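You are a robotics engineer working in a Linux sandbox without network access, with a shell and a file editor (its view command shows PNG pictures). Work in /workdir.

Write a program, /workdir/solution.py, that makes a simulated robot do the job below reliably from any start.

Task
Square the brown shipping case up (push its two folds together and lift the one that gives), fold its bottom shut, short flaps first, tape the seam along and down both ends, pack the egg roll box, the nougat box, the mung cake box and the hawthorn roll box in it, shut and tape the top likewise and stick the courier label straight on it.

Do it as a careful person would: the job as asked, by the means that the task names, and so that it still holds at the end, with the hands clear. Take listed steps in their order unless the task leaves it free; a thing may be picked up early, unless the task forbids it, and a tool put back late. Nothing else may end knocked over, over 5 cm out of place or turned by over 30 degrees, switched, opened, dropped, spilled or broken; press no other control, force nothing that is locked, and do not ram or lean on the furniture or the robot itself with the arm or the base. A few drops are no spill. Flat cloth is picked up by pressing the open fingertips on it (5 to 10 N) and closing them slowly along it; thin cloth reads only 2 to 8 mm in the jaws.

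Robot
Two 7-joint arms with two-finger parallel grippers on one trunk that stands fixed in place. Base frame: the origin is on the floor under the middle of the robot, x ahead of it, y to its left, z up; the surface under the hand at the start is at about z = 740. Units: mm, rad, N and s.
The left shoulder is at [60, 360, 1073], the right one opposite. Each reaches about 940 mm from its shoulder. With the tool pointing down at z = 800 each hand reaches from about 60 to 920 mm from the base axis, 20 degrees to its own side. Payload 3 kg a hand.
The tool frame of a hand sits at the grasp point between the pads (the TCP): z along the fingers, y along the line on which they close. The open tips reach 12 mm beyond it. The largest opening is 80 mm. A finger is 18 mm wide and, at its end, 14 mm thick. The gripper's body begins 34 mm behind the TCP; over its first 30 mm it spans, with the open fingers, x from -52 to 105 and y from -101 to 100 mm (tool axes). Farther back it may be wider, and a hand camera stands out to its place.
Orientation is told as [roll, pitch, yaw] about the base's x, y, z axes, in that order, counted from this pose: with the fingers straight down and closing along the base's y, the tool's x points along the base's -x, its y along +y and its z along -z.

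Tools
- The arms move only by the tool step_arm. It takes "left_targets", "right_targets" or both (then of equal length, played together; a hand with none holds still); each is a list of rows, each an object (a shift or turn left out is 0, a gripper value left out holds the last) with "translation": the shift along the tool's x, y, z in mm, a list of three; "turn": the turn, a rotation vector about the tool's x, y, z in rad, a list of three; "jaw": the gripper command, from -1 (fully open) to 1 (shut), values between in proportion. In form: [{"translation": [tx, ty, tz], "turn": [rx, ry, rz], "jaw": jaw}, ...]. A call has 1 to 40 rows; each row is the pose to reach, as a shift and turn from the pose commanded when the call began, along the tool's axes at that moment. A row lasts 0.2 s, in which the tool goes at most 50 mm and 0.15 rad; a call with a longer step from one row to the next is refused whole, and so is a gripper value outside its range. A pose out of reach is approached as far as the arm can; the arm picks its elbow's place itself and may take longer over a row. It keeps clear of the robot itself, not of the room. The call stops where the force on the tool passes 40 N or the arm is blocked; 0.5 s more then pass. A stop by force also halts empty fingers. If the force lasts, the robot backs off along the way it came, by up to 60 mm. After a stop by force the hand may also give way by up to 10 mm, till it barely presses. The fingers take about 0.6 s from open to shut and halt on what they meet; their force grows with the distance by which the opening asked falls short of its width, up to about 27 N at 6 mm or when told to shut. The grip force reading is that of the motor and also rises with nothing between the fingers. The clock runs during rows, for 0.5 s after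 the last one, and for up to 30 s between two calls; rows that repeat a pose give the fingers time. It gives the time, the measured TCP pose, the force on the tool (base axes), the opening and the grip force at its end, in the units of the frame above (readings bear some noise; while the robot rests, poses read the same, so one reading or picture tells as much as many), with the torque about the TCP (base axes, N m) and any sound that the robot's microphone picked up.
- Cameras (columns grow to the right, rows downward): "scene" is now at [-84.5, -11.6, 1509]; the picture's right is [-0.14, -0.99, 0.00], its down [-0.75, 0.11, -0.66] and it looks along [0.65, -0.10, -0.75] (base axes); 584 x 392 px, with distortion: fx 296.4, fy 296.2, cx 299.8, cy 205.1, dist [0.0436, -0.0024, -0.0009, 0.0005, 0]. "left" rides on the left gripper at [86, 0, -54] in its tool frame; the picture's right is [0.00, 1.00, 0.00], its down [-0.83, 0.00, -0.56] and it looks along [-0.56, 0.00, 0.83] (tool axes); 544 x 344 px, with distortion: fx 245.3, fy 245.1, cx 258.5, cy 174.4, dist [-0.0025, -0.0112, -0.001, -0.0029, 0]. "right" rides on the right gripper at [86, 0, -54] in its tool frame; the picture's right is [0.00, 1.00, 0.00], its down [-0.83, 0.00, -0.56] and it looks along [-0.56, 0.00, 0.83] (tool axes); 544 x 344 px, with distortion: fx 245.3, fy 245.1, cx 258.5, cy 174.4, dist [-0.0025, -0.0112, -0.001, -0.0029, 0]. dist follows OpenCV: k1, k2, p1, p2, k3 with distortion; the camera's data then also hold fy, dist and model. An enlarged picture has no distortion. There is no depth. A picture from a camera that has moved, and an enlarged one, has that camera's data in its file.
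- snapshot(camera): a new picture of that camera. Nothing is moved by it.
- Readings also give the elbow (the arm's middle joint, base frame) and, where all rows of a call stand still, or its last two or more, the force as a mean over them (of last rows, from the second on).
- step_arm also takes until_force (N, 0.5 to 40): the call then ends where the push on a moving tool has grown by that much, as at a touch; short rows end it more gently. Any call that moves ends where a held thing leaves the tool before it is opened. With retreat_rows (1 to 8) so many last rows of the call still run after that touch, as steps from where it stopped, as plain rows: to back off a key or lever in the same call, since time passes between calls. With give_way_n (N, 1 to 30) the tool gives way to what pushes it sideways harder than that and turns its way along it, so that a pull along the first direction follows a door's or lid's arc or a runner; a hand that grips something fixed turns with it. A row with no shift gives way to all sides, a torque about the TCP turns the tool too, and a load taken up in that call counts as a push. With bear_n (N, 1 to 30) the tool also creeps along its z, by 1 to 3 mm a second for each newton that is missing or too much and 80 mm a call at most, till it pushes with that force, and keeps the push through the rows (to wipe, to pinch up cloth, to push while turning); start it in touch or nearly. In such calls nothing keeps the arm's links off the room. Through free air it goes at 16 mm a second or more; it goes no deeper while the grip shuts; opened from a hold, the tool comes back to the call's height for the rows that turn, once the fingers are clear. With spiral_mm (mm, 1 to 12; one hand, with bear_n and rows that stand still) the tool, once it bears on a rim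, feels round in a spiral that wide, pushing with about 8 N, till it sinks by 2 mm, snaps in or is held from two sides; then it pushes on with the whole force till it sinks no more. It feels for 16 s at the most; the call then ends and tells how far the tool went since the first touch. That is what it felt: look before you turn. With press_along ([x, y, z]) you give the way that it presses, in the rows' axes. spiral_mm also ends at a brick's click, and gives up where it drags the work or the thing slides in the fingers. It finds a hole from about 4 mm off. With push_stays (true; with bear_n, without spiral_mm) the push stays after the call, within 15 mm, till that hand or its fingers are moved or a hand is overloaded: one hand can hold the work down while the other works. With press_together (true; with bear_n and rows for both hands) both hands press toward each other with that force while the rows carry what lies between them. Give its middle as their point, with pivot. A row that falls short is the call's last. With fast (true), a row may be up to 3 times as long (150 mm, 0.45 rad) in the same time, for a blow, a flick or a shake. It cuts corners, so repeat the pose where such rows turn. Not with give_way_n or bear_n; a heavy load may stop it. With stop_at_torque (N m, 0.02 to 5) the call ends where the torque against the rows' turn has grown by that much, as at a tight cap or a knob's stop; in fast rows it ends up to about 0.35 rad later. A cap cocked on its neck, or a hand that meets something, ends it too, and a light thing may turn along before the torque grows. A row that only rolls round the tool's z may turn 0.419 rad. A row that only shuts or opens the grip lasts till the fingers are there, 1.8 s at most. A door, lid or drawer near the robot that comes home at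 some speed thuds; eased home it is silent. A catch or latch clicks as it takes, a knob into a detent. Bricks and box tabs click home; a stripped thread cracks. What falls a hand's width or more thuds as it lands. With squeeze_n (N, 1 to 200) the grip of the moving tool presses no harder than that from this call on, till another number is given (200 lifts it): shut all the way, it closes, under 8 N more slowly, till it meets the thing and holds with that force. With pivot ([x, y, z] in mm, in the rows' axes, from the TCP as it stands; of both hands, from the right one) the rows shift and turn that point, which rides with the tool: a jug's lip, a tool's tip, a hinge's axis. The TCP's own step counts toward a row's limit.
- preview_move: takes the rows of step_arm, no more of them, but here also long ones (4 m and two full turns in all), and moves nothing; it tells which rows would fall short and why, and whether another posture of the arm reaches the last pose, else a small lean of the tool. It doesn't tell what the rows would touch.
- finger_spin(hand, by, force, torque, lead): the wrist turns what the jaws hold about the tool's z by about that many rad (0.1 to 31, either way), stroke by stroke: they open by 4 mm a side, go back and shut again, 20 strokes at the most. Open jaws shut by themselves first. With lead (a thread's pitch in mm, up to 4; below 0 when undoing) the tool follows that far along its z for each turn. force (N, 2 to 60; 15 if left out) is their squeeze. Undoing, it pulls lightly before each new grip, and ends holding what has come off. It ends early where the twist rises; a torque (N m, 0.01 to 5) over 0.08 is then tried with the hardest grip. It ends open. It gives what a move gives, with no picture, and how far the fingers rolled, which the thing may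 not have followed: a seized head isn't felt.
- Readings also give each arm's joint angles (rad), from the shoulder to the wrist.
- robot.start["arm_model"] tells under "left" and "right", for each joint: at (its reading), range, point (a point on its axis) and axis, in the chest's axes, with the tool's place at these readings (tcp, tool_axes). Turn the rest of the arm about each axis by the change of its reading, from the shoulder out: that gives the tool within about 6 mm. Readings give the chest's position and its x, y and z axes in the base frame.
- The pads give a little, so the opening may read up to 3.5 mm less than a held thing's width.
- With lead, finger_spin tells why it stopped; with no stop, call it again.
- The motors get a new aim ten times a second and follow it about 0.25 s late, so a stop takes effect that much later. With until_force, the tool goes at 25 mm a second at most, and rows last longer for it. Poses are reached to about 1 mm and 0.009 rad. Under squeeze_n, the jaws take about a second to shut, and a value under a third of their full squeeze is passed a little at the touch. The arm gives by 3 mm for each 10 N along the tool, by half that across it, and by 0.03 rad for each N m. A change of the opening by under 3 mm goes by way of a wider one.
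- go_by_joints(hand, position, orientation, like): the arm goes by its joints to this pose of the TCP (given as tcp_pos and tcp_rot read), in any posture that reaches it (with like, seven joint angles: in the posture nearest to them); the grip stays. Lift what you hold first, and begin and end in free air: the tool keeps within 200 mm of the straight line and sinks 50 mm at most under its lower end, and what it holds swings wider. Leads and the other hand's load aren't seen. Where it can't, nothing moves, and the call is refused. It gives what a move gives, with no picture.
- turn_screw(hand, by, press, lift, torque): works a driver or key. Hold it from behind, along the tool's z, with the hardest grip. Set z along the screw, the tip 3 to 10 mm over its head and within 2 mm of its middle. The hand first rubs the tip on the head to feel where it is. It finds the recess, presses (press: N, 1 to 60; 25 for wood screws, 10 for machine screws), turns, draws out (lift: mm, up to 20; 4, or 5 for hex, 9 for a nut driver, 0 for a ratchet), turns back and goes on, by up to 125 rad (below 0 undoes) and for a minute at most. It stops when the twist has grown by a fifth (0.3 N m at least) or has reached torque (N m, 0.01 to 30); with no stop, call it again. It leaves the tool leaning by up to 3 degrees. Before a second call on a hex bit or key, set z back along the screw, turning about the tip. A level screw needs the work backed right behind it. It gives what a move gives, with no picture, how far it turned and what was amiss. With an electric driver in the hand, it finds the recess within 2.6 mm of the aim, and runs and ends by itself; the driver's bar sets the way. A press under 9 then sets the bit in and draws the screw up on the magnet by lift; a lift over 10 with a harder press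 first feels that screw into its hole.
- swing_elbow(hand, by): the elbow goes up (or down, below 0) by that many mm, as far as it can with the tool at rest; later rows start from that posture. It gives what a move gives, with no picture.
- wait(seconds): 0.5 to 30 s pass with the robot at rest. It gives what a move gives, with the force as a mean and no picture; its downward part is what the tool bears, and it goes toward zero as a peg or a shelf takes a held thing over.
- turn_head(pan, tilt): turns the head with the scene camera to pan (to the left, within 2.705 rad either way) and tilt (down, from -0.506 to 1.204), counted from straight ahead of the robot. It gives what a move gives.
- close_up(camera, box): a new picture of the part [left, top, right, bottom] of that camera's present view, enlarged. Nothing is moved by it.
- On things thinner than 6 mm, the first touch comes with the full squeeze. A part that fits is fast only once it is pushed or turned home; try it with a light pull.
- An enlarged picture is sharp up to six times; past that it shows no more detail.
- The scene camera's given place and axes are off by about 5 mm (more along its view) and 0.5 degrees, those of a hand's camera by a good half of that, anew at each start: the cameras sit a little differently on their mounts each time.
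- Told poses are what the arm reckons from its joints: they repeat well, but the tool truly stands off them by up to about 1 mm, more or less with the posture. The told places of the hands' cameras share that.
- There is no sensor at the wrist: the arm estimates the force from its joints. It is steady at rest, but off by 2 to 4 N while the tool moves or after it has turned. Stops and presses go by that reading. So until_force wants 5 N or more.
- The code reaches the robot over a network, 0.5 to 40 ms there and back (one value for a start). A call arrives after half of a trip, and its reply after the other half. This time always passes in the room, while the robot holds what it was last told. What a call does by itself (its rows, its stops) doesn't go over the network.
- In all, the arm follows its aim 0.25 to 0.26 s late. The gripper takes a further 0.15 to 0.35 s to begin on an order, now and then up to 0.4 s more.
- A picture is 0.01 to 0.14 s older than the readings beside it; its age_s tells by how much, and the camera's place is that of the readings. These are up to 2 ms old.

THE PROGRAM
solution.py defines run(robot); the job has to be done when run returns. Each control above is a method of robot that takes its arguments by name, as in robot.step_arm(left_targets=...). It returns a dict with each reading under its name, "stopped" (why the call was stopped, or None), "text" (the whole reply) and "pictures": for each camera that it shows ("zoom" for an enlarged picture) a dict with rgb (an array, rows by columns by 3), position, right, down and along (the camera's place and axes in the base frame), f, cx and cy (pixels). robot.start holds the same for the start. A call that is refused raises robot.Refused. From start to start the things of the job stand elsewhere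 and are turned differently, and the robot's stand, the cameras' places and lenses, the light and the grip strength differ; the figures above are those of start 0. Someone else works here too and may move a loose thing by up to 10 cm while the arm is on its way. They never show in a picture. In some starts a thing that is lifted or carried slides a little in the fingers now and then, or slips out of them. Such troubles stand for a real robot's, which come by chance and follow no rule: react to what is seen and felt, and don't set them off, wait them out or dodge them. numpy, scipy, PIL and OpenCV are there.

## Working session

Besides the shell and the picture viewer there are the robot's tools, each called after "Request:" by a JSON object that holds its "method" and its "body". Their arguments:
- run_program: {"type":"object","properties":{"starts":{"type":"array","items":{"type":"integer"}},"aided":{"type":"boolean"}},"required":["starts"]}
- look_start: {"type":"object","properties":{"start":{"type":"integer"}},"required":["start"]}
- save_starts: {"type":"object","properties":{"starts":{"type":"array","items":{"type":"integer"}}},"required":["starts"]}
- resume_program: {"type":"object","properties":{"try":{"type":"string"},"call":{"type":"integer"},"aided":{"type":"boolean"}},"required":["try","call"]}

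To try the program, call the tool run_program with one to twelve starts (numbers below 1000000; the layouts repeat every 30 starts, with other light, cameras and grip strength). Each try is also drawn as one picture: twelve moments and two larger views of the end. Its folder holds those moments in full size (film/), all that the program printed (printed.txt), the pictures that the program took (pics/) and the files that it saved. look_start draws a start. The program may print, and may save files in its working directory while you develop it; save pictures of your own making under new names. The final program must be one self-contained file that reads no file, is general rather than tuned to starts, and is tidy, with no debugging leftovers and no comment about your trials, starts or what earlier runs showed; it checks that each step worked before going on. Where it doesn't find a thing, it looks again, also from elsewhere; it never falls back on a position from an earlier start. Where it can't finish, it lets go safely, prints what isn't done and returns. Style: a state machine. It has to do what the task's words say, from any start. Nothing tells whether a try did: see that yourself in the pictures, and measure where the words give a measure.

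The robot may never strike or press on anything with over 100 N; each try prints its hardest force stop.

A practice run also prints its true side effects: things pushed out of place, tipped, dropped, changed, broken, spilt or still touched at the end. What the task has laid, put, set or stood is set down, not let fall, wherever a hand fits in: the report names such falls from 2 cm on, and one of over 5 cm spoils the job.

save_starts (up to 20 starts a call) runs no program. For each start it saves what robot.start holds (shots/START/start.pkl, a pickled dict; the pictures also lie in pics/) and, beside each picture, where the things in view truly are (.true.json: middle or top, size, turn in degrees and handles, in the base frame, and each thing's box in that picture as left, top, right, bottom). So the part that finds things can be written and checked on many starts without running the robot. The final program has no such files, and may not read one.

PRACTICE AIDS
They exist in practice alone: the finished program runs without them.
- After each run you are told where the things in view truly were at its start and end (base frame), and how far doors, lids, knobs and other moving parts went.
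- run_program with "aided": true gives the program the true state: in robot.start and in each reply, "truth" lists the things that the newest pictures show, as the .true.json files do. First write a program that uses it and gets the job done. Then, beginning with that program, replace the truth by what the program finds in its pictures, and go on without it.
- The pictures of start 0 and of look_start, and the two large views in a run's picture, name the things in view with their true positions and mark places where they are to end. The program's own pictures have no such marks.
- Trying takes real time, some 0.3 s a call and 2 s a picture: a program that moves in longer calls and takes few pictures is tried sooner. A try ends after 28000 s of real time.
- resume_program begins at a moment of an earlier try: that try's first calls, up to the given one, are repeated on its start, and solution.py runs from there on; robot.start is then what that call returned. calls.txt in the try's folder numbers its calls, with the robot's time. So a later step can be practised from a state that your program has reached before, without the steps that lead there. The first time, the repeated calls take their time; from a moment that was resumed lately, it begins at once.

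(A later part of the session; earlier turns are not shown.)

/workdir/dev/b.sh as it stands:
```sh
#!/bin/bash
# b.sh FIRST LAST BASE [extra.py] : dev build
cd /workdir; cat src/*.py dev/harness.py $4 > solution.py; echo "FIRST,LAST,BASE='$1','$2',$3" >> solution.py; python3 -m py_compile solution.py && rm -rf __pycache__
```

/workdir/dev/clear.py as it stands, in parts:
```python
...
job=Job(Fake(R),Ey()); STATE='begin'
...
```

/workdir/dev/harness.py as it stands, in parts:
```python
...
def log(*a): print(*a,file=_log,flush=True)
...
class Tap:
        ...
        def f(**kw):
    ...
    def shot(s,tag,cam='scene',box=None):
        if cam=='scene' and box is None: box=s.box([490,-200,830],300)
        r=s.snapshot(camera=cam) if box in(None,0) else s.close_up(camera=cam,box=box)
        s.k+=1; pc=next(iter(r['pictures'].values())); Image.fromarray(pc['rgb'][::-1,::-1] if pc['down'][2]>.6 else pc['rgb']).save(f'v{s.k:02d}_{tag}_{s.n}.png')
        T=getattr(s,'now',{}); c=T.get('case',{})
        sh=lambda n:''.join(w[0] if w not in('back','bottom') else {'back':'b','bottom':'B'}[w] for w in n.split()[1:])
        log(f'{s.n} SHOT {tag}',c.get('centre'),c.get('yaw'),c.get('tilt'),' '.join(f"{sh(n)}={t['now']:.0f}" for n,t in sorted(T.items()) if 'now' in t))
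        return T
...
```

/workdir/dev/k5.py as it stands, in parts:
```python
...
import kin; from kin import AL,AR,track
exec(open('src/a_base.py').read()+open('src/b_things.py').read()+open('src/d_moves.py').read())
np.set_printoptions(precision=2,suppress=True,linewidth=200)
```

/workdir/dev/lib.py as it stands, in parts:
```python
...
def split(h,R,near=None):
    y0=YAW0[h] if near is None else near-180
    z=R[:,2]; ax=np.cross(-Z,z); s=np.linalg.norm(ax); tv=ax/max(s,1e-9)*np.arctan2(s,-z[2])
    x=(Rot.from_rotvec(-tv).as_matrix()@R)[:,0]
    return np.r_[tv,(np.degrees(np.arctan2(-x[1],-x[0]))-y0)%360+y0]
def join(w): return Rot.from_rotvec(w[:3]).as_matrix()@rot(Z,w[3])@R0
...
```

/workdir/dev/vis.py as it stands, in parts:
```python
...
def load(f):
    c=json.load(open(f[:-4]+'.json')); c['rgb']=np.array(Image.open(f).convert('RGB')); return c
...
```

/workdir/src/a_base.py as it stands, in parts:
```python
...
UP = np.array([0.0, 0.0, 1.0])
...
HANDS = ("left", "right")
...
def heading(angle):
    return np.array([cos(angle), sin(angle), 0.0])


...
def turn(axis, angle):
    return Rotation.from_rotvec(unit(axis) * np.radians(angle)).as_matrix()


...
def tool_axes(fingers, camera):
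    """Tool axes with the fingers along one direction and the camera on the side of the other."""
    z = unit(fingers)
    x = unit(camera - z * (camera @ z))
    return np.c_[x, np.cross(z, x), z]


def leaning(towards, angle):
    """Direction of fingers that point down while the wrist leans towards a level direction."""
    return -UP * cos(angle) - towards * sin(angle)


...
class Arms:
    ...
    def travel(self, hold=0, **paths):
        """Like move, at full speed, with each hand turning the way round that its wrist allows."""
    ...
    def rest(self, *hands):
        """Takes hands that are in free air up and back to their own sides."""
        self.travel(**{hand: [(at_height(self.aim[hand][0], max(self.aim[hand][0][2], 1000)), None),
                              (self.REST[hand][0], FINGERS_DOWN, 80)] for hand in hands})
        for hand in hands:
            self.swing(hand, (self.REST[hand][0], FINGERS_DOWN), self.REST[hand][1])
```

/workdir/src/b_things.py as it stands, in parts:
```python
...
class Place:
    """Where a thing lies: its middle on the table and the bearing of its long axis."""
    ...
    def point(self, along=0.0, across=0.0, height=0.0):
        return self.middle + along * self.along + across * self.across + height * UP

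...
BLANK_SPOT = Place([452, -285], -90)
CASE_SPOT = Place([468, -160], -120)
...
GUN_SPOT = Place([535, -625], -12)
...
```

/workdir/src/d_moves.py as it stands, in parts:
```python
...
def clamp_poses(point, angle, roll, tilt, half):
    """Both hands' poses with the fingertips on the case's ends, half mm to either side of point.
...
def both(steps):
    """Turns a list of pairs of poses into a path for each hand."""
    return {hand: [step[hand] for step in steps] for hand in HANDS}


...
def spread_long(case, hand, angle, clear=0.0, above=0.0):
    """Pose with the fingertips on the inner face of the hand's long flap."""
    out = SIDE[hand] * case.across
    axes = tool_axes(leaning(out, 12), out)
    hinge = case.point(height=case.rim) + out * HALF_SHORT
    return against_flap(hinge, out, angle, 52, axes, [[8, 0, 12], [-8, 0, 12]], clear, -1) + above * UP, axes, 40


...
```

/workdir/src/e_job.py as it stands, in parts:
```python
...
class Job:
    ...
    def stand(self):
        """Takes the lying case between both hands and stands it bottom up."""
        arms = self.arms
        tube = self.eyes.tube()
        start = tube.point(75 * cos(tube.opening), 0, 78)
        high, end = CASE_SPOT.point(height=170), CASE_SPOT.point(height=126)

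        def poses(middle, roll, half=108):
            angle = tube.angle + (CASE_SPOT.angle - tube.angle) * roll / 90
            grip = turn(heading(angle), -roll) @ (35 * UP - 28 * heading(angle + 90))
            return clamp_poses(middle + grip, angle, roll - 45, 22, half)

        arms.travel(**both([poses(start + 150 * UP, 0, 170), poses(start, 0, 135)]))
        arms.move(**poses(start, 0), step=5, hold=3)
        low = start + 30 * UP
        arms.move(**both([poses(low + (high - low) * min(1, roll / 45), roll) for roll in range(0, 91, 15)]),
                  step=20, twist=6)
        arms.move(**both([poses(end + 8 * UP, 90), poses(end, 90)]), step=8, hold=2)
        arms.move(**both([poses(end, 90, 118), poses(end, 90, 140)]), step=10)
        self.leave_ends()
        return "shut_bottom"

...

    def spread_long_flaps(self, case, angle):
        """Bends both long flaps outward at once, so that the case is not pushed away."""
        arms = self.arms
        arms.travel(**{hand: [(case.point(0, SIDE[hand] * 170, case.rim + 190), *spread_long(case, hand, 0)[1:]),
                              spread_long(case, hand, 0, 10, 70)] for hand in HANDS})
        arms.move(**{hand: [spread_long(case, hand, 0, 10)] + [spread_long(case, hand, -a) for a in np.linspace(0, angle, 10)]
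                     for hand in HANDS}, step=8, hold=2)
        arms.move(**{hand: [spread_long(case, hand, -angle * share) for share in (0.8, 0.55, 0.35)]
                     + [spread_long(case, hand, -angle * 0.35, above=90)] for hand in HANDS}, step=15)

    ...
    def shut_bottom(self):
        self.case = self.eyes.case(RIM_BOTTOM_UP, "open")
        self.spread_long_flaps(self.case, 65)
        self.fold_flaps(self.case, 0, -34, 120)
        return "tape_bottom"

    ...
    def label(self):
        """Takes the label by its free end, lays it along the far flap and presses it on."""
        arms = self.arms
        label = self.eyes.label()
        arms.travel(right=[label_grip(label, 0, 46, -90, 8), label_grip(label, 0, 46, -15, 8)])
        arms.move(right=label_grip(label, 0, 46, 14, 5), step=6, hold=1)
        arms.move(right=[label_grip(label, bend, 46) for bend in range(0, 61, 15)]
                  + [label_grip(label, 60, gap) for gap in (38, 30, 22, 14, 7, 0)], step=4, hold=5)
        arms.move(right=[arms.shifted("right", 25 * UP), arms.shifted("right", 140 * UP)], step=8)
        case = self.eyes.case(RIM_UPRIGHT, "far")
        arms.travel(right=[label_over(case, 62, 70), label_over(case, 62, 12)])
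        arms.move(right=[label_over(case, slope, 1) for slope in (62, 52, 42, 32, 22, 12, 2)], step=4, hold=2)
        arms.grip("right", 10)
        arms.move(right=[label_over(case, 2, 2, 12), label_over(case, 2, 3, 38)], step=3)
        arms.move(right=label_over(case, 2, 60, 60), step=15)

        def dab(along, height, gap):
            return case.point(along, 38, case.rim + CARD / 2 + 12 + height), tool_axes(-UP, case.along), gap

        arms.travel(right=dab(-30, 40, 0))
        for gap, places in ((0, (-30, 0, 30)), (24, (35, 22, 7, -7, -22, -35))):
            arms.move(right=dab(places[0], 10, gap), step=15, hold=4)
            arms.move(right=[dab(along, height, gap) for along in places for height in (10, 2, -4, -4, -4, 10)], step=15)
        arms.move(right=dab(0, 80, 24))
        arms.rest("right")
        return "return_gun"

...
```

View /tmp/a.png

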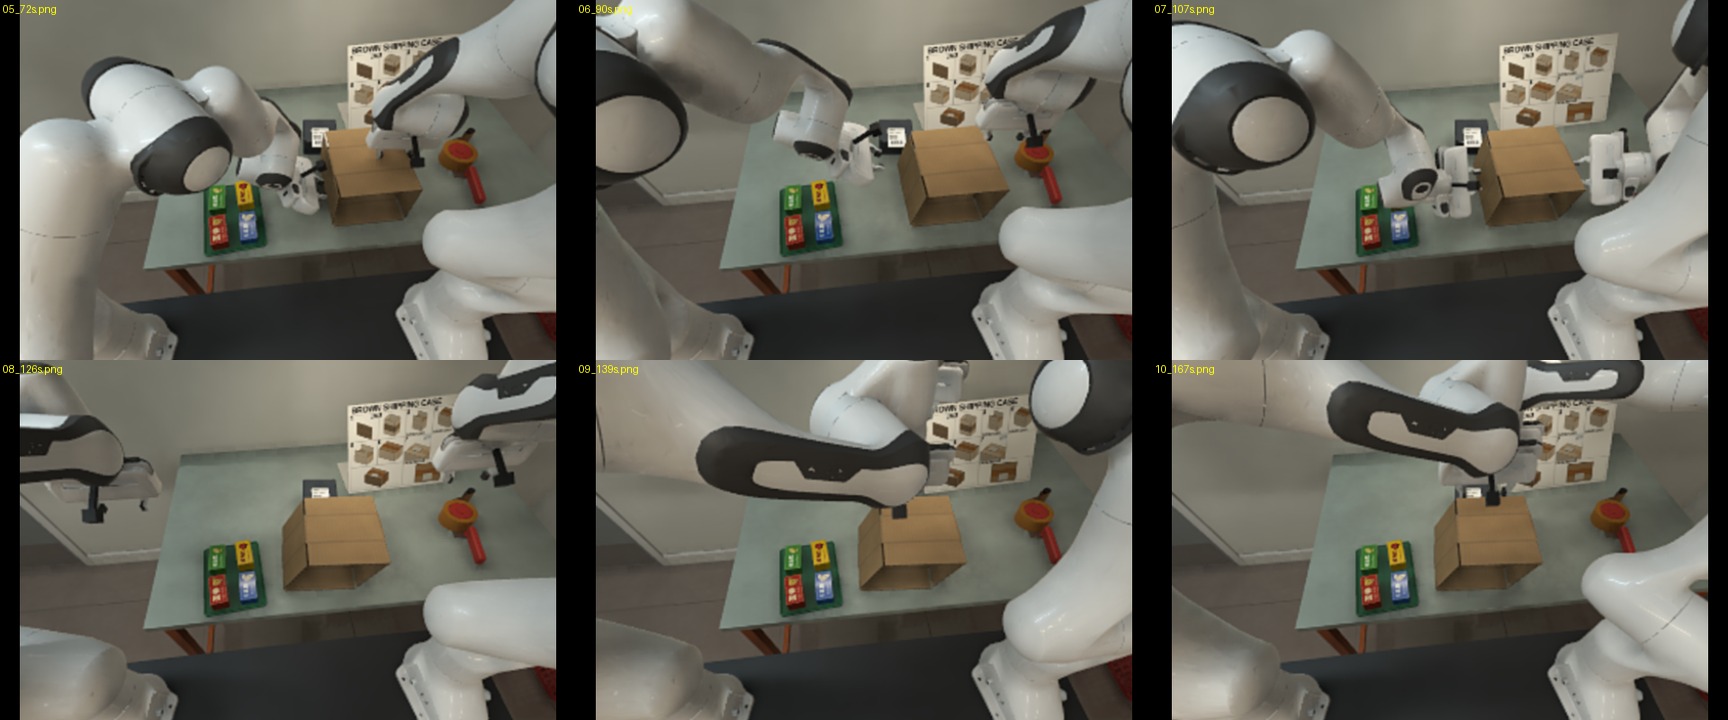

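```bash
cd /workdir && f(){ sed 's/ q\[[^]]*\]//g; s/\.[0-9]\?\([] ,]\)/\1/g; s/\[ /[/g; s/ \]/]/g' $1; }; f runs/069_start8/log.txt | sed -n '/== shut_bottom/,/== label/p' | grep -v " rest \| view \|pick_gun\|put_gun\| pack \|^case\|leave_ends" | sed 's/fold_flaps/ff/; s/spread_long_flaps/sp/; s/ g[0-9]* Tb/ Tb/' | cut -c1-118
```

```text
== shut_bottom from call 72
73 SEE open [402, -120, 866] -121 90 bBf=0 btf=0 bw=90 fBf=0 rBf=0 rtf=-0 rw=90
76 SEE open [402, -120, 866] -121 90 bBf=0 btf=0 bw=90 fBf=0 lBf=2 lw=90 rBf=0 rtf=-0 rw=90
79 sp L[415 -126 1052] F[0 -2 1] g40 R[519 -188 1051] F[3 -1 -1] g40 
80 sp L[366 -97 957] F[5 -4 4] g40 R[567 -217 955] F[-2 3 4] g40 
81 sp L[389 -111 1069] F[-0 -3 0] g40 R[545 -204 1069] F[2 -1 0] g40 
82 ff L[548 -24 1035] F[0 -1 1] g20 R[387 -292 1034] F[2 -2 -0] g20 
83 ff L[528 -58 897] F[1 -0 5] g80 R[408 -259 896] F[2 -1 4] g80 
84 ff L[531 -51 1022] F[0 -1 -0] g65 R[403 -266 1022] F[2 -1 -1] g65 
85 ff L[365 -74 1067] F[1 -2 -0] g80 R[519 -419 1089] F[2 -1 -1] g65 
86 ff R[520 -420 1090] F[2 -0 -0] g65 
87 ff R[478 -233 982] F[3 -2 -0] g0 
88 ff R[486 -221 925] F[3 -2 3] g0 
89 ff L[431 -119 981] F[-0 -1 1] g80 
90 ff L[423 -133 922] F[0 -1 3] g80 
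91 ff R[611 -186 969] F[2 0 -0] g40 
92 ff R[520 -131 933] F[-1 -3 13] g40 
93 ff L[326 -126 970] F[-1 -1 0] g80 
94 ff L[426 -187 938] F[-4 -1 5] g80 
95 ff L[448 -193 935] F[-2 -1 4] g80 
96 ff L[447 -193 933] F[-1 -1 8] g80 
97 ff R[632 -199 1048] F[2 -1 -0] g40 
== tape_bottom from call 99
100 SEE held [406, -114, 866] -120 90 bBf=90 btf=3 bw=93 fBf=90 lBf=90 lw=87 rBf=90 rtf=-0 rw=87
103 SEE held [406, -114, 866] -120 90 bBf=90 btf=3 bw=93 fBf=90 lBf=90 lw=87 rBf=90 rtf=-0 rw=87
gun [535 -628  740] -12 0
112 tape R[620 -299 1079] F[-1 -1 -6] Tb112 g21 
113 tape R[620 -300 1080] F[0 0 -5] Tb-7 g21 
114 tape R[570 15 1101] F[-1 -2 -5] Tb-303 g21 
115 tape R[555 -9 1049] F[-1 -1 -5] Tb-260 g21 
116 tape R[552 -14 1049] F[-0 0 -6] Tb-251 g21 
117 tape R[551 -15 1049] F[-0 -0 -6] Tb-179 g21 
118 tape R[550 -17 1049] F[-0 -0 -6] Tb-193 g21 
119 tape R[550 -18 1049] F[0 0 -6] Tb-81 g21 
120 tape R[549 -19 1049] F[1 1 -7] Tb234 g21 
121 tape R[548 -20 1049] F[2 2 -7] Tb441 g21 rip
122 tape R[548 -20 1096] F[1 2 -4] Tb283 g21 rip
123 tape R[521 -66 1117] F[-1 0 -5] Tb-243 g21 
124 tape R[521 -66 1115] F[-1 -0 -6] Tb-197 g21 
125 tape R[522 -66 1114] F[-1 -0 -6] Tb-247 g21 
126 tape R[522 -66 1113] F[-1 -0 -7] Tb-280 g21 
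127 tape R[522 -66 1112] F[-0 -0 -6] Tb-202 g21 
128 tape R[521 -66 1112] F[-0 -0 -0] Tb-274 g21 rip
129 tape R[521 -66 1112] F[-0 -0 0] Tb-275 g21 
130 tape R[522 -66 1112] F[-0 -1 3] Tb-271 g21 
131 tape R[494 -114 1112] F[-0 0 6] Tb-5 g21 rip, rip
132 tape L[411 -132 938] F[0 -3 2] Tb39 g21 
133 tape L[411 -132 934] F[-0 -2 10] Tb-31 g21 
134 tape R[471 -154 1112] F[0 -0 6] Tb204 g21 rip, rip
135 tape R[420 -243 1112] F[0 2 5] Tb47 g21 rip, rip, rip
136 tape R[340 -381 1026] F[1 -2 -4] Tb-151 g21 
137 tape R[342 -378 1025] F[-1 -4 -5] Tb-508 g21 rip
138 tape R[342 -377 1026] F[-2 -5 -4] Tb-764 g21 
139 tape R[342 -377 992] F[-1 -4 -4] Tb-645 g21 rip, rip
140 tape R[351 -362 1009] F[-1 -5 -6] Tb-504 g21 
141 tape R[358 -349 1020] F[-1 -4 -5] Tb-474 g21 
142 tape R[366 -337 1030] F[-1 -5 -5] Tb-550 g21 snap
143 tape L[307 -72 1029] F[-1 -3 0] g80 R[361 -345 1134] F[1 -1 -4] Tb-245 g21 
146 tape R[474 -597 1024] F[-0 -0 -3] Tb-95 g21 
147 tape R[456 -633 1019] F[-2 -0 -6] Tb0 g21 
== turn_over from call 153
154 SEE shut [406, -115, 866] -119 90 bBf=90 btf=1 bw=93 fBf=90 rBf=90 rtf=-0 rw=87
157 SEE shut [406, -115, 866] -119 90 bBf=90 btf=1 bw=93 fBf=90 lBf=90 lw=87 rBf=90 rtf=-0 rw=87
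160 turn_over L[544 -24 842] F[-2 -3 1] g30 R[398 -286 842] F[2 -0 -0] g30 
161 turn_over L[534 -41 842] F[2 8 1] g31 R[410 -267 842] F[-2 -11 -0] g30 
162 turn_over L[501 -32 923] F[6 14 3] g31 R[455 -285 923] F[-3 -10 -3] g30 
163 turn_over L[534 -47 836] F[8 13 1] g31 R[404 -269 836] F[-8 -7 -1] g30 
164 turn_over L[535 -48 834] F[8 15 9] g30 R[404 -269 832] F[-7 -9 7] g30 
165 turn_over L[545 -26 840] F[3 6 1] g30 R[390 -292 840] F[0 1 -2] g30 
== open_top from call 169
170 SEE open [536, -197, 792] -121 90 btf=1 bw=92 fBf=90 ftf=0 ltf=0 rBf=90 rtf=-0 rw=88
173 SEE open [536, -197, 792] -121 90 bBf=90 btf=1 bw=92 fBf=90 ftf=0 ltf=0 rBf=90 rtf=-0 rw=88
176 sp L[416 -128 979] F[-1 -1 0] g40 R[520 -192 979] F[3 -1 0] g40 
177 sp L[362 -96 861] F[0 -4 5] g40 R[574 -223 860] F[-1 0 5] g40 
178 sp L[384 -109 992] F[-0 -1 1] g40 R[551 -210 992] F[1 -1 -1] g40 
179 open_top L[531 -52 962] F[-1 -2 -0] g50 R[404 -267 961] F[1 -2 -0] g50 
180 open_top L[563 -0 879] F[-2 -3 3] g50 R[372 -320 879] F[3 -1 4] g50 
181 open_top L[545 -28 975] F[0 -0 0] g50 R[390 -291 975] F[2 -1 0] g50 
182 open_top R[493 -353 1005] F[1 -0 -2] g50 
186 SEE spread [534, -202, 792] -122 90 btf=-44 bw=92 fBf=90 ftf=-44 rBf=90 rtf=-29 rw=88
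189 SEE spread [534, -202, 792] -122 90 bBf=90 btf=-44 bw=92 fBf=90 ftf=-44 ltf=-30 rBf=90 rtf=-29 rw=88
egg roll box [610, 275, 767] 59 0 True
egg roll box [610, 275, 767] 59 0 True
hawthorn roll box [746, 325, 766] 58 0 True
hawthorn roll box [746, 325, 766] 58 0 True
nougat box [679, 228, 763] 54 0 True
nougat box [679, 228, 763] 54 0 True
mung cake box [676, 373, 765] 53 0 True
mung cake box [676, 373, 765] 53 0 True
== shut_top from call 241
242 SEE spread [534, -202, 792] -122 90 btf=-44 bw=92 fBf=90 ftf=-44 rBf=90 rtf=-29 rw=88
245 SEE spread [534, -202, 792] -122 90 bBf=90 btf=-44 bw=92 fBf=90 ftf=-44 ltf=-30 rBf=90 rtf=-29 rw=88
248 ff L[569 -0 940] F[-1 -2 0] g20 R[365 -327 942] F[1 -2 -0] g21 
249 ff L[529 -66 830] F[1 -1 5] g80 R[405 -263 830] F[2 -1 5] g80 
250 ff L[533 -58 948] F[1 0 1] g65 R[401 -270 948] F[2 0 0] g65 
251 ff L[367 -77 993] F[-0 -1 1] g80 R[520 -419 1090] F[1 -2 -1] g65 
252 ff R[520 -420 1090] F[2 -1 -0] g65 
253 ff R[476 -239 909] F[2 -1 1] g0 
254 ff R[485 -226 852] F[2 -2 3] g0 
255 ff L[432 -124 907] F[1 -1 1] g80 
256 ff L[424 -139 849] F[-1 -1 4] g80 
257 ff R[617 -199 883] F[1 -2 1] g40 
258 ff R[520 -137 859] F[3 0 8] g40 
259 ff L[318 -124 883] F[0 -0 1] g80 
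260 ff L[425 -191 863] F[-5 -0 5] g80 
261 ff L[447 -198 861] F[-2 -1 4] g80 
262 ff L[447 -198 859] F[-4 1 9] g80 
263 ff R[630 -207 976] F[2 -1 -1] g40 
== tape_top from call 265
266 SEE held [536, -203, 792] -121 90 bBf=90 btf=90 bw=92 fBf=90 ftf=90 ltf=90 rBf=90 rtf=90 rw=88
269 SEE held [536, -203, 792] -121 90 btf=90 bw=92 ftf=90 rtf=90 rw=88
gun [534 -628  740] -12 0
278 tape R[620 -299 1080] F[-2 -0 -6] Tb37 g21 
279 tape R[620 -300 1080] F[-2 0 -5] Tb34 g21 
280 tape R[570 2 1102] F[-1 -1 -5] Tb-161 g21 
281 tape R[555 -21 976] F[-1 -1 -6] Tb-202 g21 
282 tape R[551 -27 976] F[0 -1 -6] Tb-193 g21 
283 tape R[551 -27 977] F[-0 -1 -6] Tb-210 g21 
284 tape R[550 -30 976] F[0 -1 -5] Tb-210 g21 
285 tape R[549 -30 976] F[0 -0 -5] Tb-87 g21 
286 tape R[549 -31 977] F[1 1 -5] Tb83 g21 
287 tape R[548 -33 976] F[0 2 -4] Tb322 g21 
288 tape R[547 -33 977] F[1 3 -4] Tb503 g21 rip
289 tape R[548 -34 1022] F[0 2 -5] Tb405 g21 rip, rip
290 tape R[521 -80 1045] F[-1 -0 -5] Tb-144 g21 
291 tape R[520 -80 1042] F[-0 -1 -5] Tb-215 g21 
292 tape R[520 -80 1041] F[-0 -2 -4] Tb-184 g21 
293 tape R[520 -80 1040] F[-0 -1 -4] Tb-174 g21 
294 tape R[520 -79 1039] F[-1 -1 -5] Tb-156 g21 
295 tape R[520 -79 1039] F[-1 -1 -3] Tb-195 g21 
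296 tape R[520 -79 1039] F[-1 -2 2] Tb-188 g21 rip
297 tape R[520 -79 1039] F[-0 -2 4] Tb-192 g21 
298 tape R[492 -126 1038] F[-0 -0 5] Tb-62 g21 rip, rip
299 tape L[410 -142 863] F[-2 -2 1] Tb-139 g21 
300 tape L[410 -142 860] F[-2 -1 10] Tb-108 g21 
301 tape R[469 -164 1038] F[1 0 5] Tb81 g21 rip, rip
302 tape R[415 -253 1038] F[0 0 5] Tb101 g21 rip, rip, rip
303 tape R[333 -391 953] F[0 -1 -5] Tb-217 g21 
304 tape R[334 -388 953] F[-1 -3 -4] Tb-488 g21 
305 tape R[335 -387 953] F[-3 -5 -4] Tb-771 g21 rip
306 tape R[335 -387 919] F[-2 -5 -5] Tb-669 g21 rip, rip
307 tape R[344 -373 937] F[-0 -4 -6] Tb-667 g21 
308 tape R[352 -360 947] F[-0 -4 -6] Tb-348 g21 
309 tape R[360 -347 958] F[-2 -6 -4] Tb-772 g21 snap
310 tape L[308 -81 955] F[-1 -3 1] g80 R[355 -355 1060] F[0 -2 -5] Tb-273 g21 
313 tape R[456 -633 1019] F[-0 0 -5] Tb-264 g21 
== draw_near from call 319
320 SEE shut None None None btf=90 bw=92 ftf=90 ltf=90 rtf=90 rw=88
323 SEE shut [536, -203, 792] -121 90 btf=90 bw=92 ftf=90 ltf=90 lw=88 rtf=90 rw=88
326 draw_near L[545 -38 831] F[2 6 2] g30 R[391 -293 832] F[-1 -1 -1] g30 
327 draw_near L[536 -55 832] F[9 14 1] g30 R[403 -274 832] F[-9 -10 0] g30 
328 draw_near L[378 -20 838] F[4 17 -1] g30 R[376 -277 839] F[-4 -13 -4] g31 
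329 draw_near L[378 -20 831] F[2 18 6] g30 R[377 -277 832] F[-4 -14 0] g30 
330 draw_near L[376 4 841] F[2 6 2] g30 R[377 -304 842] F[-1 0 -1] g30 
331 draw_near L[377 4 991] F[2 7 1] g30 R[476 -304 961] F[-2 0 -1] g30 
== label from call 334
```

```bash
cd /workdir && python3 - <<'E'
s=open('src/e_job.py').read()
old=s[s.index("        high, end = CASE_SPOT.point(height=170)"):s.index("        arms.move(**both([poses(end, 90, 118)")]
new='''        low, high, end = start + 30 * UP, np.array([440, -200, 910.0]), CASE_SPOT.point(height=126)

        def poses(middle, angle, roll, half=108):
            grip = turn(heading(angle), -roll) @ (35 * UP - 28 * heading(angle + 90))
            return clamp_poses(middle + grip, angle, roll - 45, 22, half)

        arms.travel(**both([poses(start + 150 * UP, tube.angle, 0, 170), poses(start, tube.angle, 0, 135)]))
        arms.move(**poses(start, tube.angle, 0), step=5, hold=3)
        arms.move(**both([poses(low, tube.angle, 0)]
                         + [poses(low + (high - low) * min(1, roll / 45), -90, roll) for roll in range(15, 91, 15)]
                         + [poses(end + 20 * UP, CASE_SPOT.angle, 90)]), step=20, twist=6)
        arms.move(**poses(end, CASE_SPOT.angle, 90), step=6, hold=2)
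'''
s=s.replace(old,new).replace("[poses(end, 90, 118), poses(end, 90, 140)]","[poses(end, CASE_SPOT.angle, 90, half) for half in (118, 140)]")
old=s[s.index("        for gap, places in ((0, (-30"):s.index("        arms.move(right=dab(0, 80, 24))")]
new='''        for gap, places in ((0, (-30, 0, 30)), (26, (30, 0, -30))):
            arms.move(right=dab(places[0], 6, gap), step=15, hold=4)
            arms.move(right=[dab(along, height, gap) for along in places for height in (6, 3, 1.5, 0, -1.5, -3, -4, -4, -4, 6)],
                      step=15)
'''
s=s.replace(old,new).replace("dab(0, 80, 24)","dab(-30, 80, 26)")
open('src/e_job.py','w').write(s)
s=open('src/d_moves.py').read()
s=s.replace("axes = tool_axes(leaning(out, 12), out)\n    hinge","axes = tool_axes(leaning(out, np.interp(angle, [-20, 0], [12, 16])), out)\n    hinge")
open('src/d_moves.py','w').write(s)
E
cat > dev/x10.py <<'E'
# dry run with previews of shifted cases (any start but 4); start 4: real stand with pictures
import itertools,re
class DryEyes:
    def gun(s,n): return GUN_SPOT
    def tube(s): return Place(BLANK_SPOT.point(-15),-90,opening=78)
    def case(s,rim,kind): return Place(CASE_SPOT.middle+[1,1,0],-121,rim=rim)
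def setup(job):
    a=job.arms; tap=job.tap
    if abs(job.arms.robot.start['pictures']['scene']['f']-F4)<.01:
        stand=job.stand
        def st():
            mv=a.move
            def move(**kw):
                if isinstance(kw.get('left'),list) and len(kw['left'])>5:
                    for i in range(len(kw['left'])): mv(**{**kw,'left':kw['left'][i],'right':kw['right'][i]}); tap.shot('roll')
                else: mv(**kw)
            a.move=move; stand(); tap.shot('stood'); return None
        job.stand=st; return
    play=a._play; job.eyes0=job.eyes; seen=set()
    def _play(rows,feel):
        fr=[x for x in traceback.extract_stack() if x.name not in('_play','move','travel','grip','run','<module>')][-1]
        if fr.name not in('rest','pick_gun','put_gun','stand','leave_ends') and job.dry:
            for da,db,dy in itertools.product((-13,13),(-13,13),(-4,4)):
                Rz=turn(UP,dy); f=lambda p:CASE_SPOT.point(da,db)+Rz@(p-CASE_SPOT.middle); kw={}
                n=max(map(len,rows.values()))
                for h in HANDS:
                    o,own=a.aim[h]; r=rows.get(h) or ([(o,own)]*n if np.linalg.norm(o-a.REST[h][0])>5 else None)
                    if r: kw[h+'_targets']=[{'translation':(own.T@(f(x[0])-o)).tolist(),'turn':Rotation.from_matrix(own.T@Rz@x[1]).as_rotvec().tolist()} for x in r[:40]]
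                try: t=' '.join(tap.r.preview_move(**kw)['text'].split())
                except Exception as e: t='short '+str(e)
                if not seen: seen.add(1); log('#',t)
                if 'short' in t: log('!',fr.name,fr.lineno,(da,db,dy),n,t[:330])
        try: play(rows,feel)
        except Setback as e: log('! real',fr.name,e)
        a.sounds+=['rip','snap']; job.n+=1
    a._play=_play; job.dry=False; job.n=0
    def lay_out():
        job.eyes=DryEyes(); job.eyes.zoom=lambda k:0; job.dry=True; job.pick_gun=lambda l:0; job.put_gun=lambda p:a.rest('right')
        a.force=lambda h:np.array([0,0,job.n*3.]); a.torque=lambda h:-CASE_SPOT.across*job.n*.2
        job.pack=lambda:'shut_top'; job.label=lambda:None
        return 'stand'
    job.lay_out=lay_out
E
python3 -c "
import pickle;print('F4=%r'%float(pickle.load(open('shots/4/start.pkl','rb'))['pictures']['scene']['f']))" >> dev/x10.py; tail -1 dev/x10.py
python3 dev/clear.py; dev/b.sh begin none 0 dev/x10.py
```

```text
F4=311.7
('stand', 'left', 'feeder') 6 (19, array([620., -14., 918.]))
('stand', 'left', 'label') 5 (14, array([612., -29., 918.]))
('stand', 'case', 'label') 11 (4, array([ 452., -286.,  818.]))
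('turn_over', 'left', 'box') 12 (1, array([568.,  13., 888.]))
('turn_over', 'left', 'feeder') 11 (19, array([564.,   8., 863.]))
('turn_over', 'left', 'label') 9 (14, array([560.,  -0., 863.]))
('turn_over', 'case', 'label') 15 (4, array([ 468., -160.,  852.]))
('pack', 'left', 'tray') 15 (16, array([575., 200., 850.]))
('tape_top', 'right', 'leaflet') 13 (28, array([619., -36., 980.]))
('draw_near', 'left', 'feeder') 11 (19, array([573.,  22., 864.]))
('draw_near', 'left', 'label') 11 (14, array([562.,   3., 864.]))
('label', 'right', 'feeder') 8 (8, array([841.,  97., 884.]))
```

Request:
{"method": "run_program", "body": {"starts": [4,7], "aided": true}}

```text
start 4: the program ran to its end; ended at 133 s after 79 calls; force stops 0; side effects: none; picture: runs/070_start4/film.png
truly, at the start (base frame, mm): brown shipping case middle [447.0, -212.0, 742.0], turned -90.0 degrees; egg roll box middle [327.0, 180.0, 767.0], turned 8.0 degrees; brown shipping case inside top [402.0, -212.0, 818.0], turned -90.0 degrees; nougat box middle [335.0, 97.0, 763.0], turned 3.0 degrees; mung cake box middle [445.0, 191.0, 765.0], turned 2.0 degrees; hawthorn roll box middle [452.0, 107.0, 766.0], turned 7.0 degrees; courier label middle [635.0, -163.0, 815.0], turned -96.0 degrees; brown shipping case back wall middle [446.0, -362.0, 751.0], turned to 178.0 degrees (shut 90.0, open 0.0); brown shipping case back bottom flap middle [357.0, -362.0, 751.0], turned to 0.0 degrees (shut 90.0, open 0.0); brown shipping case back top flap middle [535.0, -362.0, 751.0], turned to 0.0 degrees (shut 90.0, open 0.0); brown shipping case left wall middle [447.0, -177.0, 748.0], turned to 2.0 degrees (shut 90.0, open 0.0); brown shipping case front bottom flap middle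 [358.0, -212.0, 742.0], turned to 0.0 degrees (shut 90.0, open 0.0); brown shipping case front top flap middle [535.0, -213.0, 742.0], turned to 0.0 degrees (shut 90.0, open 0.0); brown shipping case left bottom flap middle [362.0, -177.0, 748.0], turned to 0.0 degrees (shut 90.0, open 0.0); brown shipping case left top flap middle [532.0, -177.0, 748.0], turned to 0.0 degrees (shut 90.0, open 0.0); red tape gun middle [429.0, -558.0, 769.0], turned 3.0 degrees
truly, at the end (base frame, mm): brown shipping case middle [402.0, -121.0, 866.0], turned -121.0 degrees; egg roll box middle [327.0, 180.0, 767.0], turned 8.0 degrees; nougat box middle [335.0, 97.0, 763.0], turned 3.0 degrees; mung cake box middle [445.0, 191.0, 765.0], turned 2.0 degrees; hawthorn roll box middle [452.0, 107.0, 766.0], turned 7.0 degrees; courier label middle [635.0, -163.0, 815.0], turned -96.0 degrees; brown shipping case right bottom flap middle [411.0, -255.0, 951.0], turned to 0.3 degrees (shut 90.0, open 0.0); brown shipping case right wall middle [411.0, -256.0, 866.0], turned to 90.6 degrees (shut 90.0, open 0.0); brown shipping case back bottom flap middle [535.0, -198.0, 955.0], turned to 0.0 degrees (shut 90.0, open 0.0); red tape gun middle [497.0, -626.0, 769.0], turned -12.0 degrees; brown shipping case right top flap middle [411.0, -256.0, 782.0], turned to -0.0 degrees (shut 90.0, open 0.0); brown shipping case back wall middle [535.0, -198.0, 866.0], turned to 89.4 degrees (shut 90.0, open 0.0); green order tray middle [390.0, 144.0, 746.0], turned -85.0 degrees; brown shipping case front bottom flap middle [402.0, -121.0, 955.0], turned to 0.1 degrees (shut 90.0, open 0.0); brown shipping case back top flap middle [535.0, -198.0, 778.0], turned to -0.0 degrees (shut 90.0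, open 0.0); brown shipping case left bottom flap middle [525.0, -64.0, 951.0], turned to 1.5 degrees (shut 90.0, open 0.0)
truly, parts that move: brown shipping case back wall turns from 90 (shut) to 0 (open) degrees: 178 at the start, 45.4 to 178 on the way, 89.4 at the end; brown shipping case back bottom flap turns from 90 (shut) to 0 (open) degrees: 0 at the start, 0 to 0 on the way, 0 at the end; brown shipping case back top flap turns from 90 (shut) to 0 (open) degrees: 0 at the start, 0 to 0 on the way, -0 at the end; brown shipping case left wall turns from 90 (shut) to 0 (open) degrees: 2 at the start, 2 to 134.6 on the way, 90.6 at the end; brown shipping case front bottom flap turns from 90 (shut) to 0 (open) degrees: 0 at the start, 0 to 0.1 on the way, 0.1 at the end; brown shipping case front top flap turns from 90 (shut) to 0 (open) degrees: 0 at the start, 0 to 0.1 on the way, 0.1 at the end; brown shipping case left bottom flap turns from 90 (shut) to 0 (open) degrees: 0 at the start, 0 to 1.9 on the way, 1.5 at the end; brown shipping case left top flap turns from 90 (shut) to 0 (open) degrees: 0 at the start, 0 to 0 on the way, 0 at the end

start 7: the program ran to its end; ended at 467 s after 911 calls; force stops 0; side effects: none; picture: runs/070_start7/film.png
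truly, at the start (base frame, mm): brown shipping case middle [496.0, -237.0, 742.0], turned -54.0 degrees; egg roll box middle [513.0, 72.0, 767.0], turned 149.0 degrees; brown shipping case inside top [460.0, -263.0, 818.0], turned -54.0 degrees; nougat box middle [560.0, 141.0, 763.0], turned 144.0 degrees; mung cake box middle [415.0, 138.0, 765.0], turned 143.0 degrees; hawthorn roll box middle [462.0, 207.0, 766.0], turned 148.0 degrees; courier label middle [689.0, -215.0, 815.0], turned -82.0 degrees; green order tray middle [488.0, 140.0, 746.0], turned 56.0 degrees; brown shipping case back bottom flap middle [511.0, -411.0, 751.0], turned to 0.0 degrees (shut 90.0, open 0.0); brown shipping case back wall middle [584.0, -359.0, 751.0], turned to 178.0 degrees (shut 90.0, open 0.0); red tape gun middle [508.0, -590.0, 769.0], turned -1.0 degrees; brown shipping case back top flap middle [656.0, -307.0, 751.0], turned to 0.0 degrees (shut 90.0, open 0.0); brown shipping case front bottom flap middle [424.0, -289.0, 742.0], turned to 0.0 degrees (shut 90.0, open 0.0); brown shipping case left bottom flap middle [407.0, -258.0, 748.0], turned to 0.0 degrees (shut 90.0, open 0.0); brown shipping case left top flap middle [545.0, -159.0, 748.0], turned to 0.0 degrees (shut 90.0, open 0.0); brown shipping case left wall middle [476.0, -209.0, 748.0], turned to 2.0 degrees (shut 90.0, open 0.0)
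truly, at the end (base frame, mm): brown shipping case middle [496.0, -237.0, 742.0], turned -54.0 degrees; egg roll box middle [513.0, 72.0, 767.0], turned 149.0 degrees; brown shipping case inside top [460.0, -263.0, 818.0], turned -54.0 degrees; nougat box middle [560.0, 141.0, 763.0], turned 144.0 degrees; mung cake box middle [415.0, 138.0, 765.0], turned 143.0 degrees; hawthorn roll box middle [462.0, 207.0, 766.0], turned 148.0 degrees; courier label middle [689.0, -215.0, 815.0], turned -82.0 degrees; brown shipping case back bottom flap middle [511.0, -411.0, 751.0], turned to 0.0 degrees (shut 90.0, open 0.0); red tape gun middle [497.0, -626.0, 769.0], turned -12.0 degrees; brown shipping case back wall middle [584.0, -359.0, 751.0], turned to 178.0 degrees (shut 90.0, open 0.0); brown shipping case front bottom flap middle [424.0, -289.0, 742.0], turned to 0.0 degrees (shut 90.0, open 0.0); green order tray middle [488.0, 140.0, 746.0], turned 56.0 degrees; brown shipping case left bottom flap middle [407.0, -258.0, 748.0], turned to 0.0 degrees (shut 90.0, open 0.0); brown shipping case left wall middle [476.0, -209.0, 748.0], turned to 2.0 degrees (shut 90.0, open 0.0); brown shipping case back top flap middle [656.0, -307.0, 751.0], turned to 0.0 degrees (shut 90.0, open 0.0); brown shipping case front top flap middle [568.0, -185.0, 742.0], turned to 0.0 degrees (shut 90.0, open 0.0)
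truly, parts that move: brown shipping case back bottom flap turns from 90 (shut) to 0 (open) degrees: 0 at the start, 0 to 0 on the way, 0 at the end; brown shipping case back wall turns from 90 (shut) to 0 (open) degrees: 178 at the start, 178 to 178 on the way, 178 at the end; brown shipping case back top flap turns from 90 (shut) to 0 (open) degrees: 0 at the start, 0 to 0 on the way, 0 at the end; brown shipping case front bottom flap turns from 90 (shut) to 0 (open) degrees: 0 at the start, 0 to 0 on the way, 0 at the end; brown shipping case left bottom flap turns from 90 (shut) to 0 (open) degrees: 0 at the start, 0 to 0 on the way, 0 at the end; brown shipping case left top flap turns from 90 (shut) to 0 (open) degrees: 0 at the start, 0 to 0 on the way, 0 at the end; brown shipping case left wall turns from 90 (shut) to 0 (open) degrees: 2 at the start, 2 to 2 on the way, 2 at the end; brown shipping case front top flap turns from 90 (shut) to 0 (open) degrees: 0 at the start, 0 to 0 on the way, 0 at the end
```

```bash
cd /workdir; grep "^#" runs/070_start7/log.txt | cut -c1-400; grep -c "^!" runs/070_start7/log.txt; grep "^!\|^==" runs/070_start7/log.txt | cut -c1-260 | head -60; grep "SHOT" runs/070_start4/log.txt | cut -c1-100
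```

```text
# every row is in reach
2
== begin from call 0
== clear_gun from call 3
== lay_out from call 17
== stand from call 17
== shut_bottom from call 26
! fold_flaps 640 (-13, 13, 4) 27 left hand would fall short: row 1 (row 1: the arm would meet the other arm; short by 6.0 mm and 0.035 rad; no clear posture reaches the last pose from here; it does with the tool turned by [-0.227, 0.122, 0.0] rad about the bas
! fold_flaps 640 (13, 13, 4) 27 left hand would fall short: row 1, 2 (row 1: the arm would meet the other arm; short by 15.0 mm and 0.052 rad; no clear posture reaches the last pose from here; it does with the tool turned by [-0.227, 0.122, 0.0] rad about the 
== tape_bottom from call 47
== turn_over from call 75
== open_top from call 85
== pack from call 95
== shut_top from call 95
== tape_top from call 113
== draw_near from call 140
== label from call 149
== end at call 149
56 SHOT roll [448.0, -291.0, 769.0] -90.0 0 bBf=0 btf=0 bw=90 lBf=2 ltf=0 lw=90 rBf=-0 rtf=-0 rw=90
58 SHOT roll [426.0, -261.0, 793.0] -90.0 15 bBf=0 btf=0 bw=90 lBf=2 ltf=0 lw=90 rBf=-0 rtf=-0 rw=90
60 SHOT roll [404.0, -231.0, 821.0] -91.0 30 bBf=0 btf=0 bw=90 lBf=2 ltf=0 lw=90 rBf=-0 rtf=-0 rw=90
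62 SHOT roll [386.0, -200.0, 854.0] -91.0 45 bBf=0 btf=0 bw=90 lBf=2 ltf=0 lw=90 rBf=0 rtf=-0 rw=90
64 SHOT roll [374.0, -201.0, 871.0] -91.0 60 bBf=0 btf=0 bw=89 lBf=2 ltf=0 lw=91 rBf=0 rtf=-0 rw=91
66 SHOT roll [366.0, -201.0, 889.0] -91.0 75 bBf=0 btf=0 bw=89 lBf=2 ltf=0 lw=91 rBf=0 rtf=-0 rw=91
68 SHOT roll [363.0, -200.0, 909.0] -91.0 90 bBf=0 btf=0 bw=89 lBf=2 ltf=0 lw=91 rBf=0 rtf=-0 rw=91
70 SHOT roll [403.0, -121.0, 884.0] -121.0 90 bBf=0 btf=0 bw=89 lBf=2 ltf=0 lw=91 rBf=0 rtf=-0 rw=91
77 SHOT stood [402.0, -121.0, 866.0] -121.0 90 bBf=0 btf=-0 bw=89 fBf=0 rBf=0 rtf=-0 rw=91
79 SHOT end [402.0, -121.0, 866.0] -121.0 90 bBf=0 btf=-0 bw=89 fBf=0 rBf=0 rtf=-0 rw=91
```

```bash
cd /workdir; ls runs/069_start8/*.pkl | xargs -n1 basename | tr '\n' ' '; cat > dev/pm.py <<'E'
import sys,pickle,numpy as np,cv2
from PIL import Image
cols=int(sys.argv[1]); sc=float(sys.argv[2]); ims=[]
for f in sys.argv[3:]:
    a=pickle.load(open(f,'rb'))['pic']['rgb']; im=np.zeros((392,584,3),'u1'); k=min(584/a.shape[1],392/a.shape[0],1); b=cv2.resize(a,None,fx=k,fy=k); im[:b.shape[0],:b.shape[1]]=b
    cv2.putText(im,f.split('start')[-1][:-4]+str(a.shape[:2]),(2,14),0,.5,(255,255,0)); ims.append(cv2.resize(im,None,fx=sc,fy=sc,interpolation=cv2.INTER_AREA))
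while len(ims)%cols: ims.append(ims[0]*0)
Image.fromarray(np.vstack([np.hstack(ims[i:i+cols]) for i in range(0,len(ims),cols)])).save('/tmp/a.png')
E
python3 dev/pm.py 3 1 runs/069_start8/d*zoom.pkl
```

```text
d004_gun_right.pkl d006_gun_right.pkl d018_blank_scene.pkl d020_blank_right.pkl d029_blank_scene.pkl d031_blank_right.pkl d033_blank_right.pkl d035_blank_right.pkl d040_blank_zoom.pkl d058_tube_scene.pkl d059_tube_zoom.pkl d061_tube_right.pkl d073_open_scene.pkl d074_open_zoom.pkl d076_open_right.pkl d100_held_scene.pkl d101_held_zoom.pkl d103_held_right.pkl d107_gun_right.pkl d154_shut_scene.pkl d155_shut_zoom.pkl d157_shut_right.pkl d170_open_scene.pkl d171_open_zoom.pkl d173_open_right.pkl d186_spread_scene.pkl d187_spread_zoom.pkl d189_spread_right.pkl d192_all_scene.pkl d194_box_left.pkl d204_all_scene.pkl d206_box_left.pkl d216_all_scene.pkl d218_box_left.pkl d228_all_scene.pkl d230_box_left.pkl d242_spread_scene.pkl d243_spread_zoom.pkl d245_spread_right.pkl d266_held_scene.pkl d267_held_zoom.pkl d269_held_right.pkl d273_gun_right.pkl d320_shut_scene.pkl d321_shut_zoom.pkl d323_shut_right.pkl d335_label_scene.pkl d337_label_right.pkl d342_far_scene.pkl d343_far_zoom.pkl d354_end_zoom.pkl 
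```

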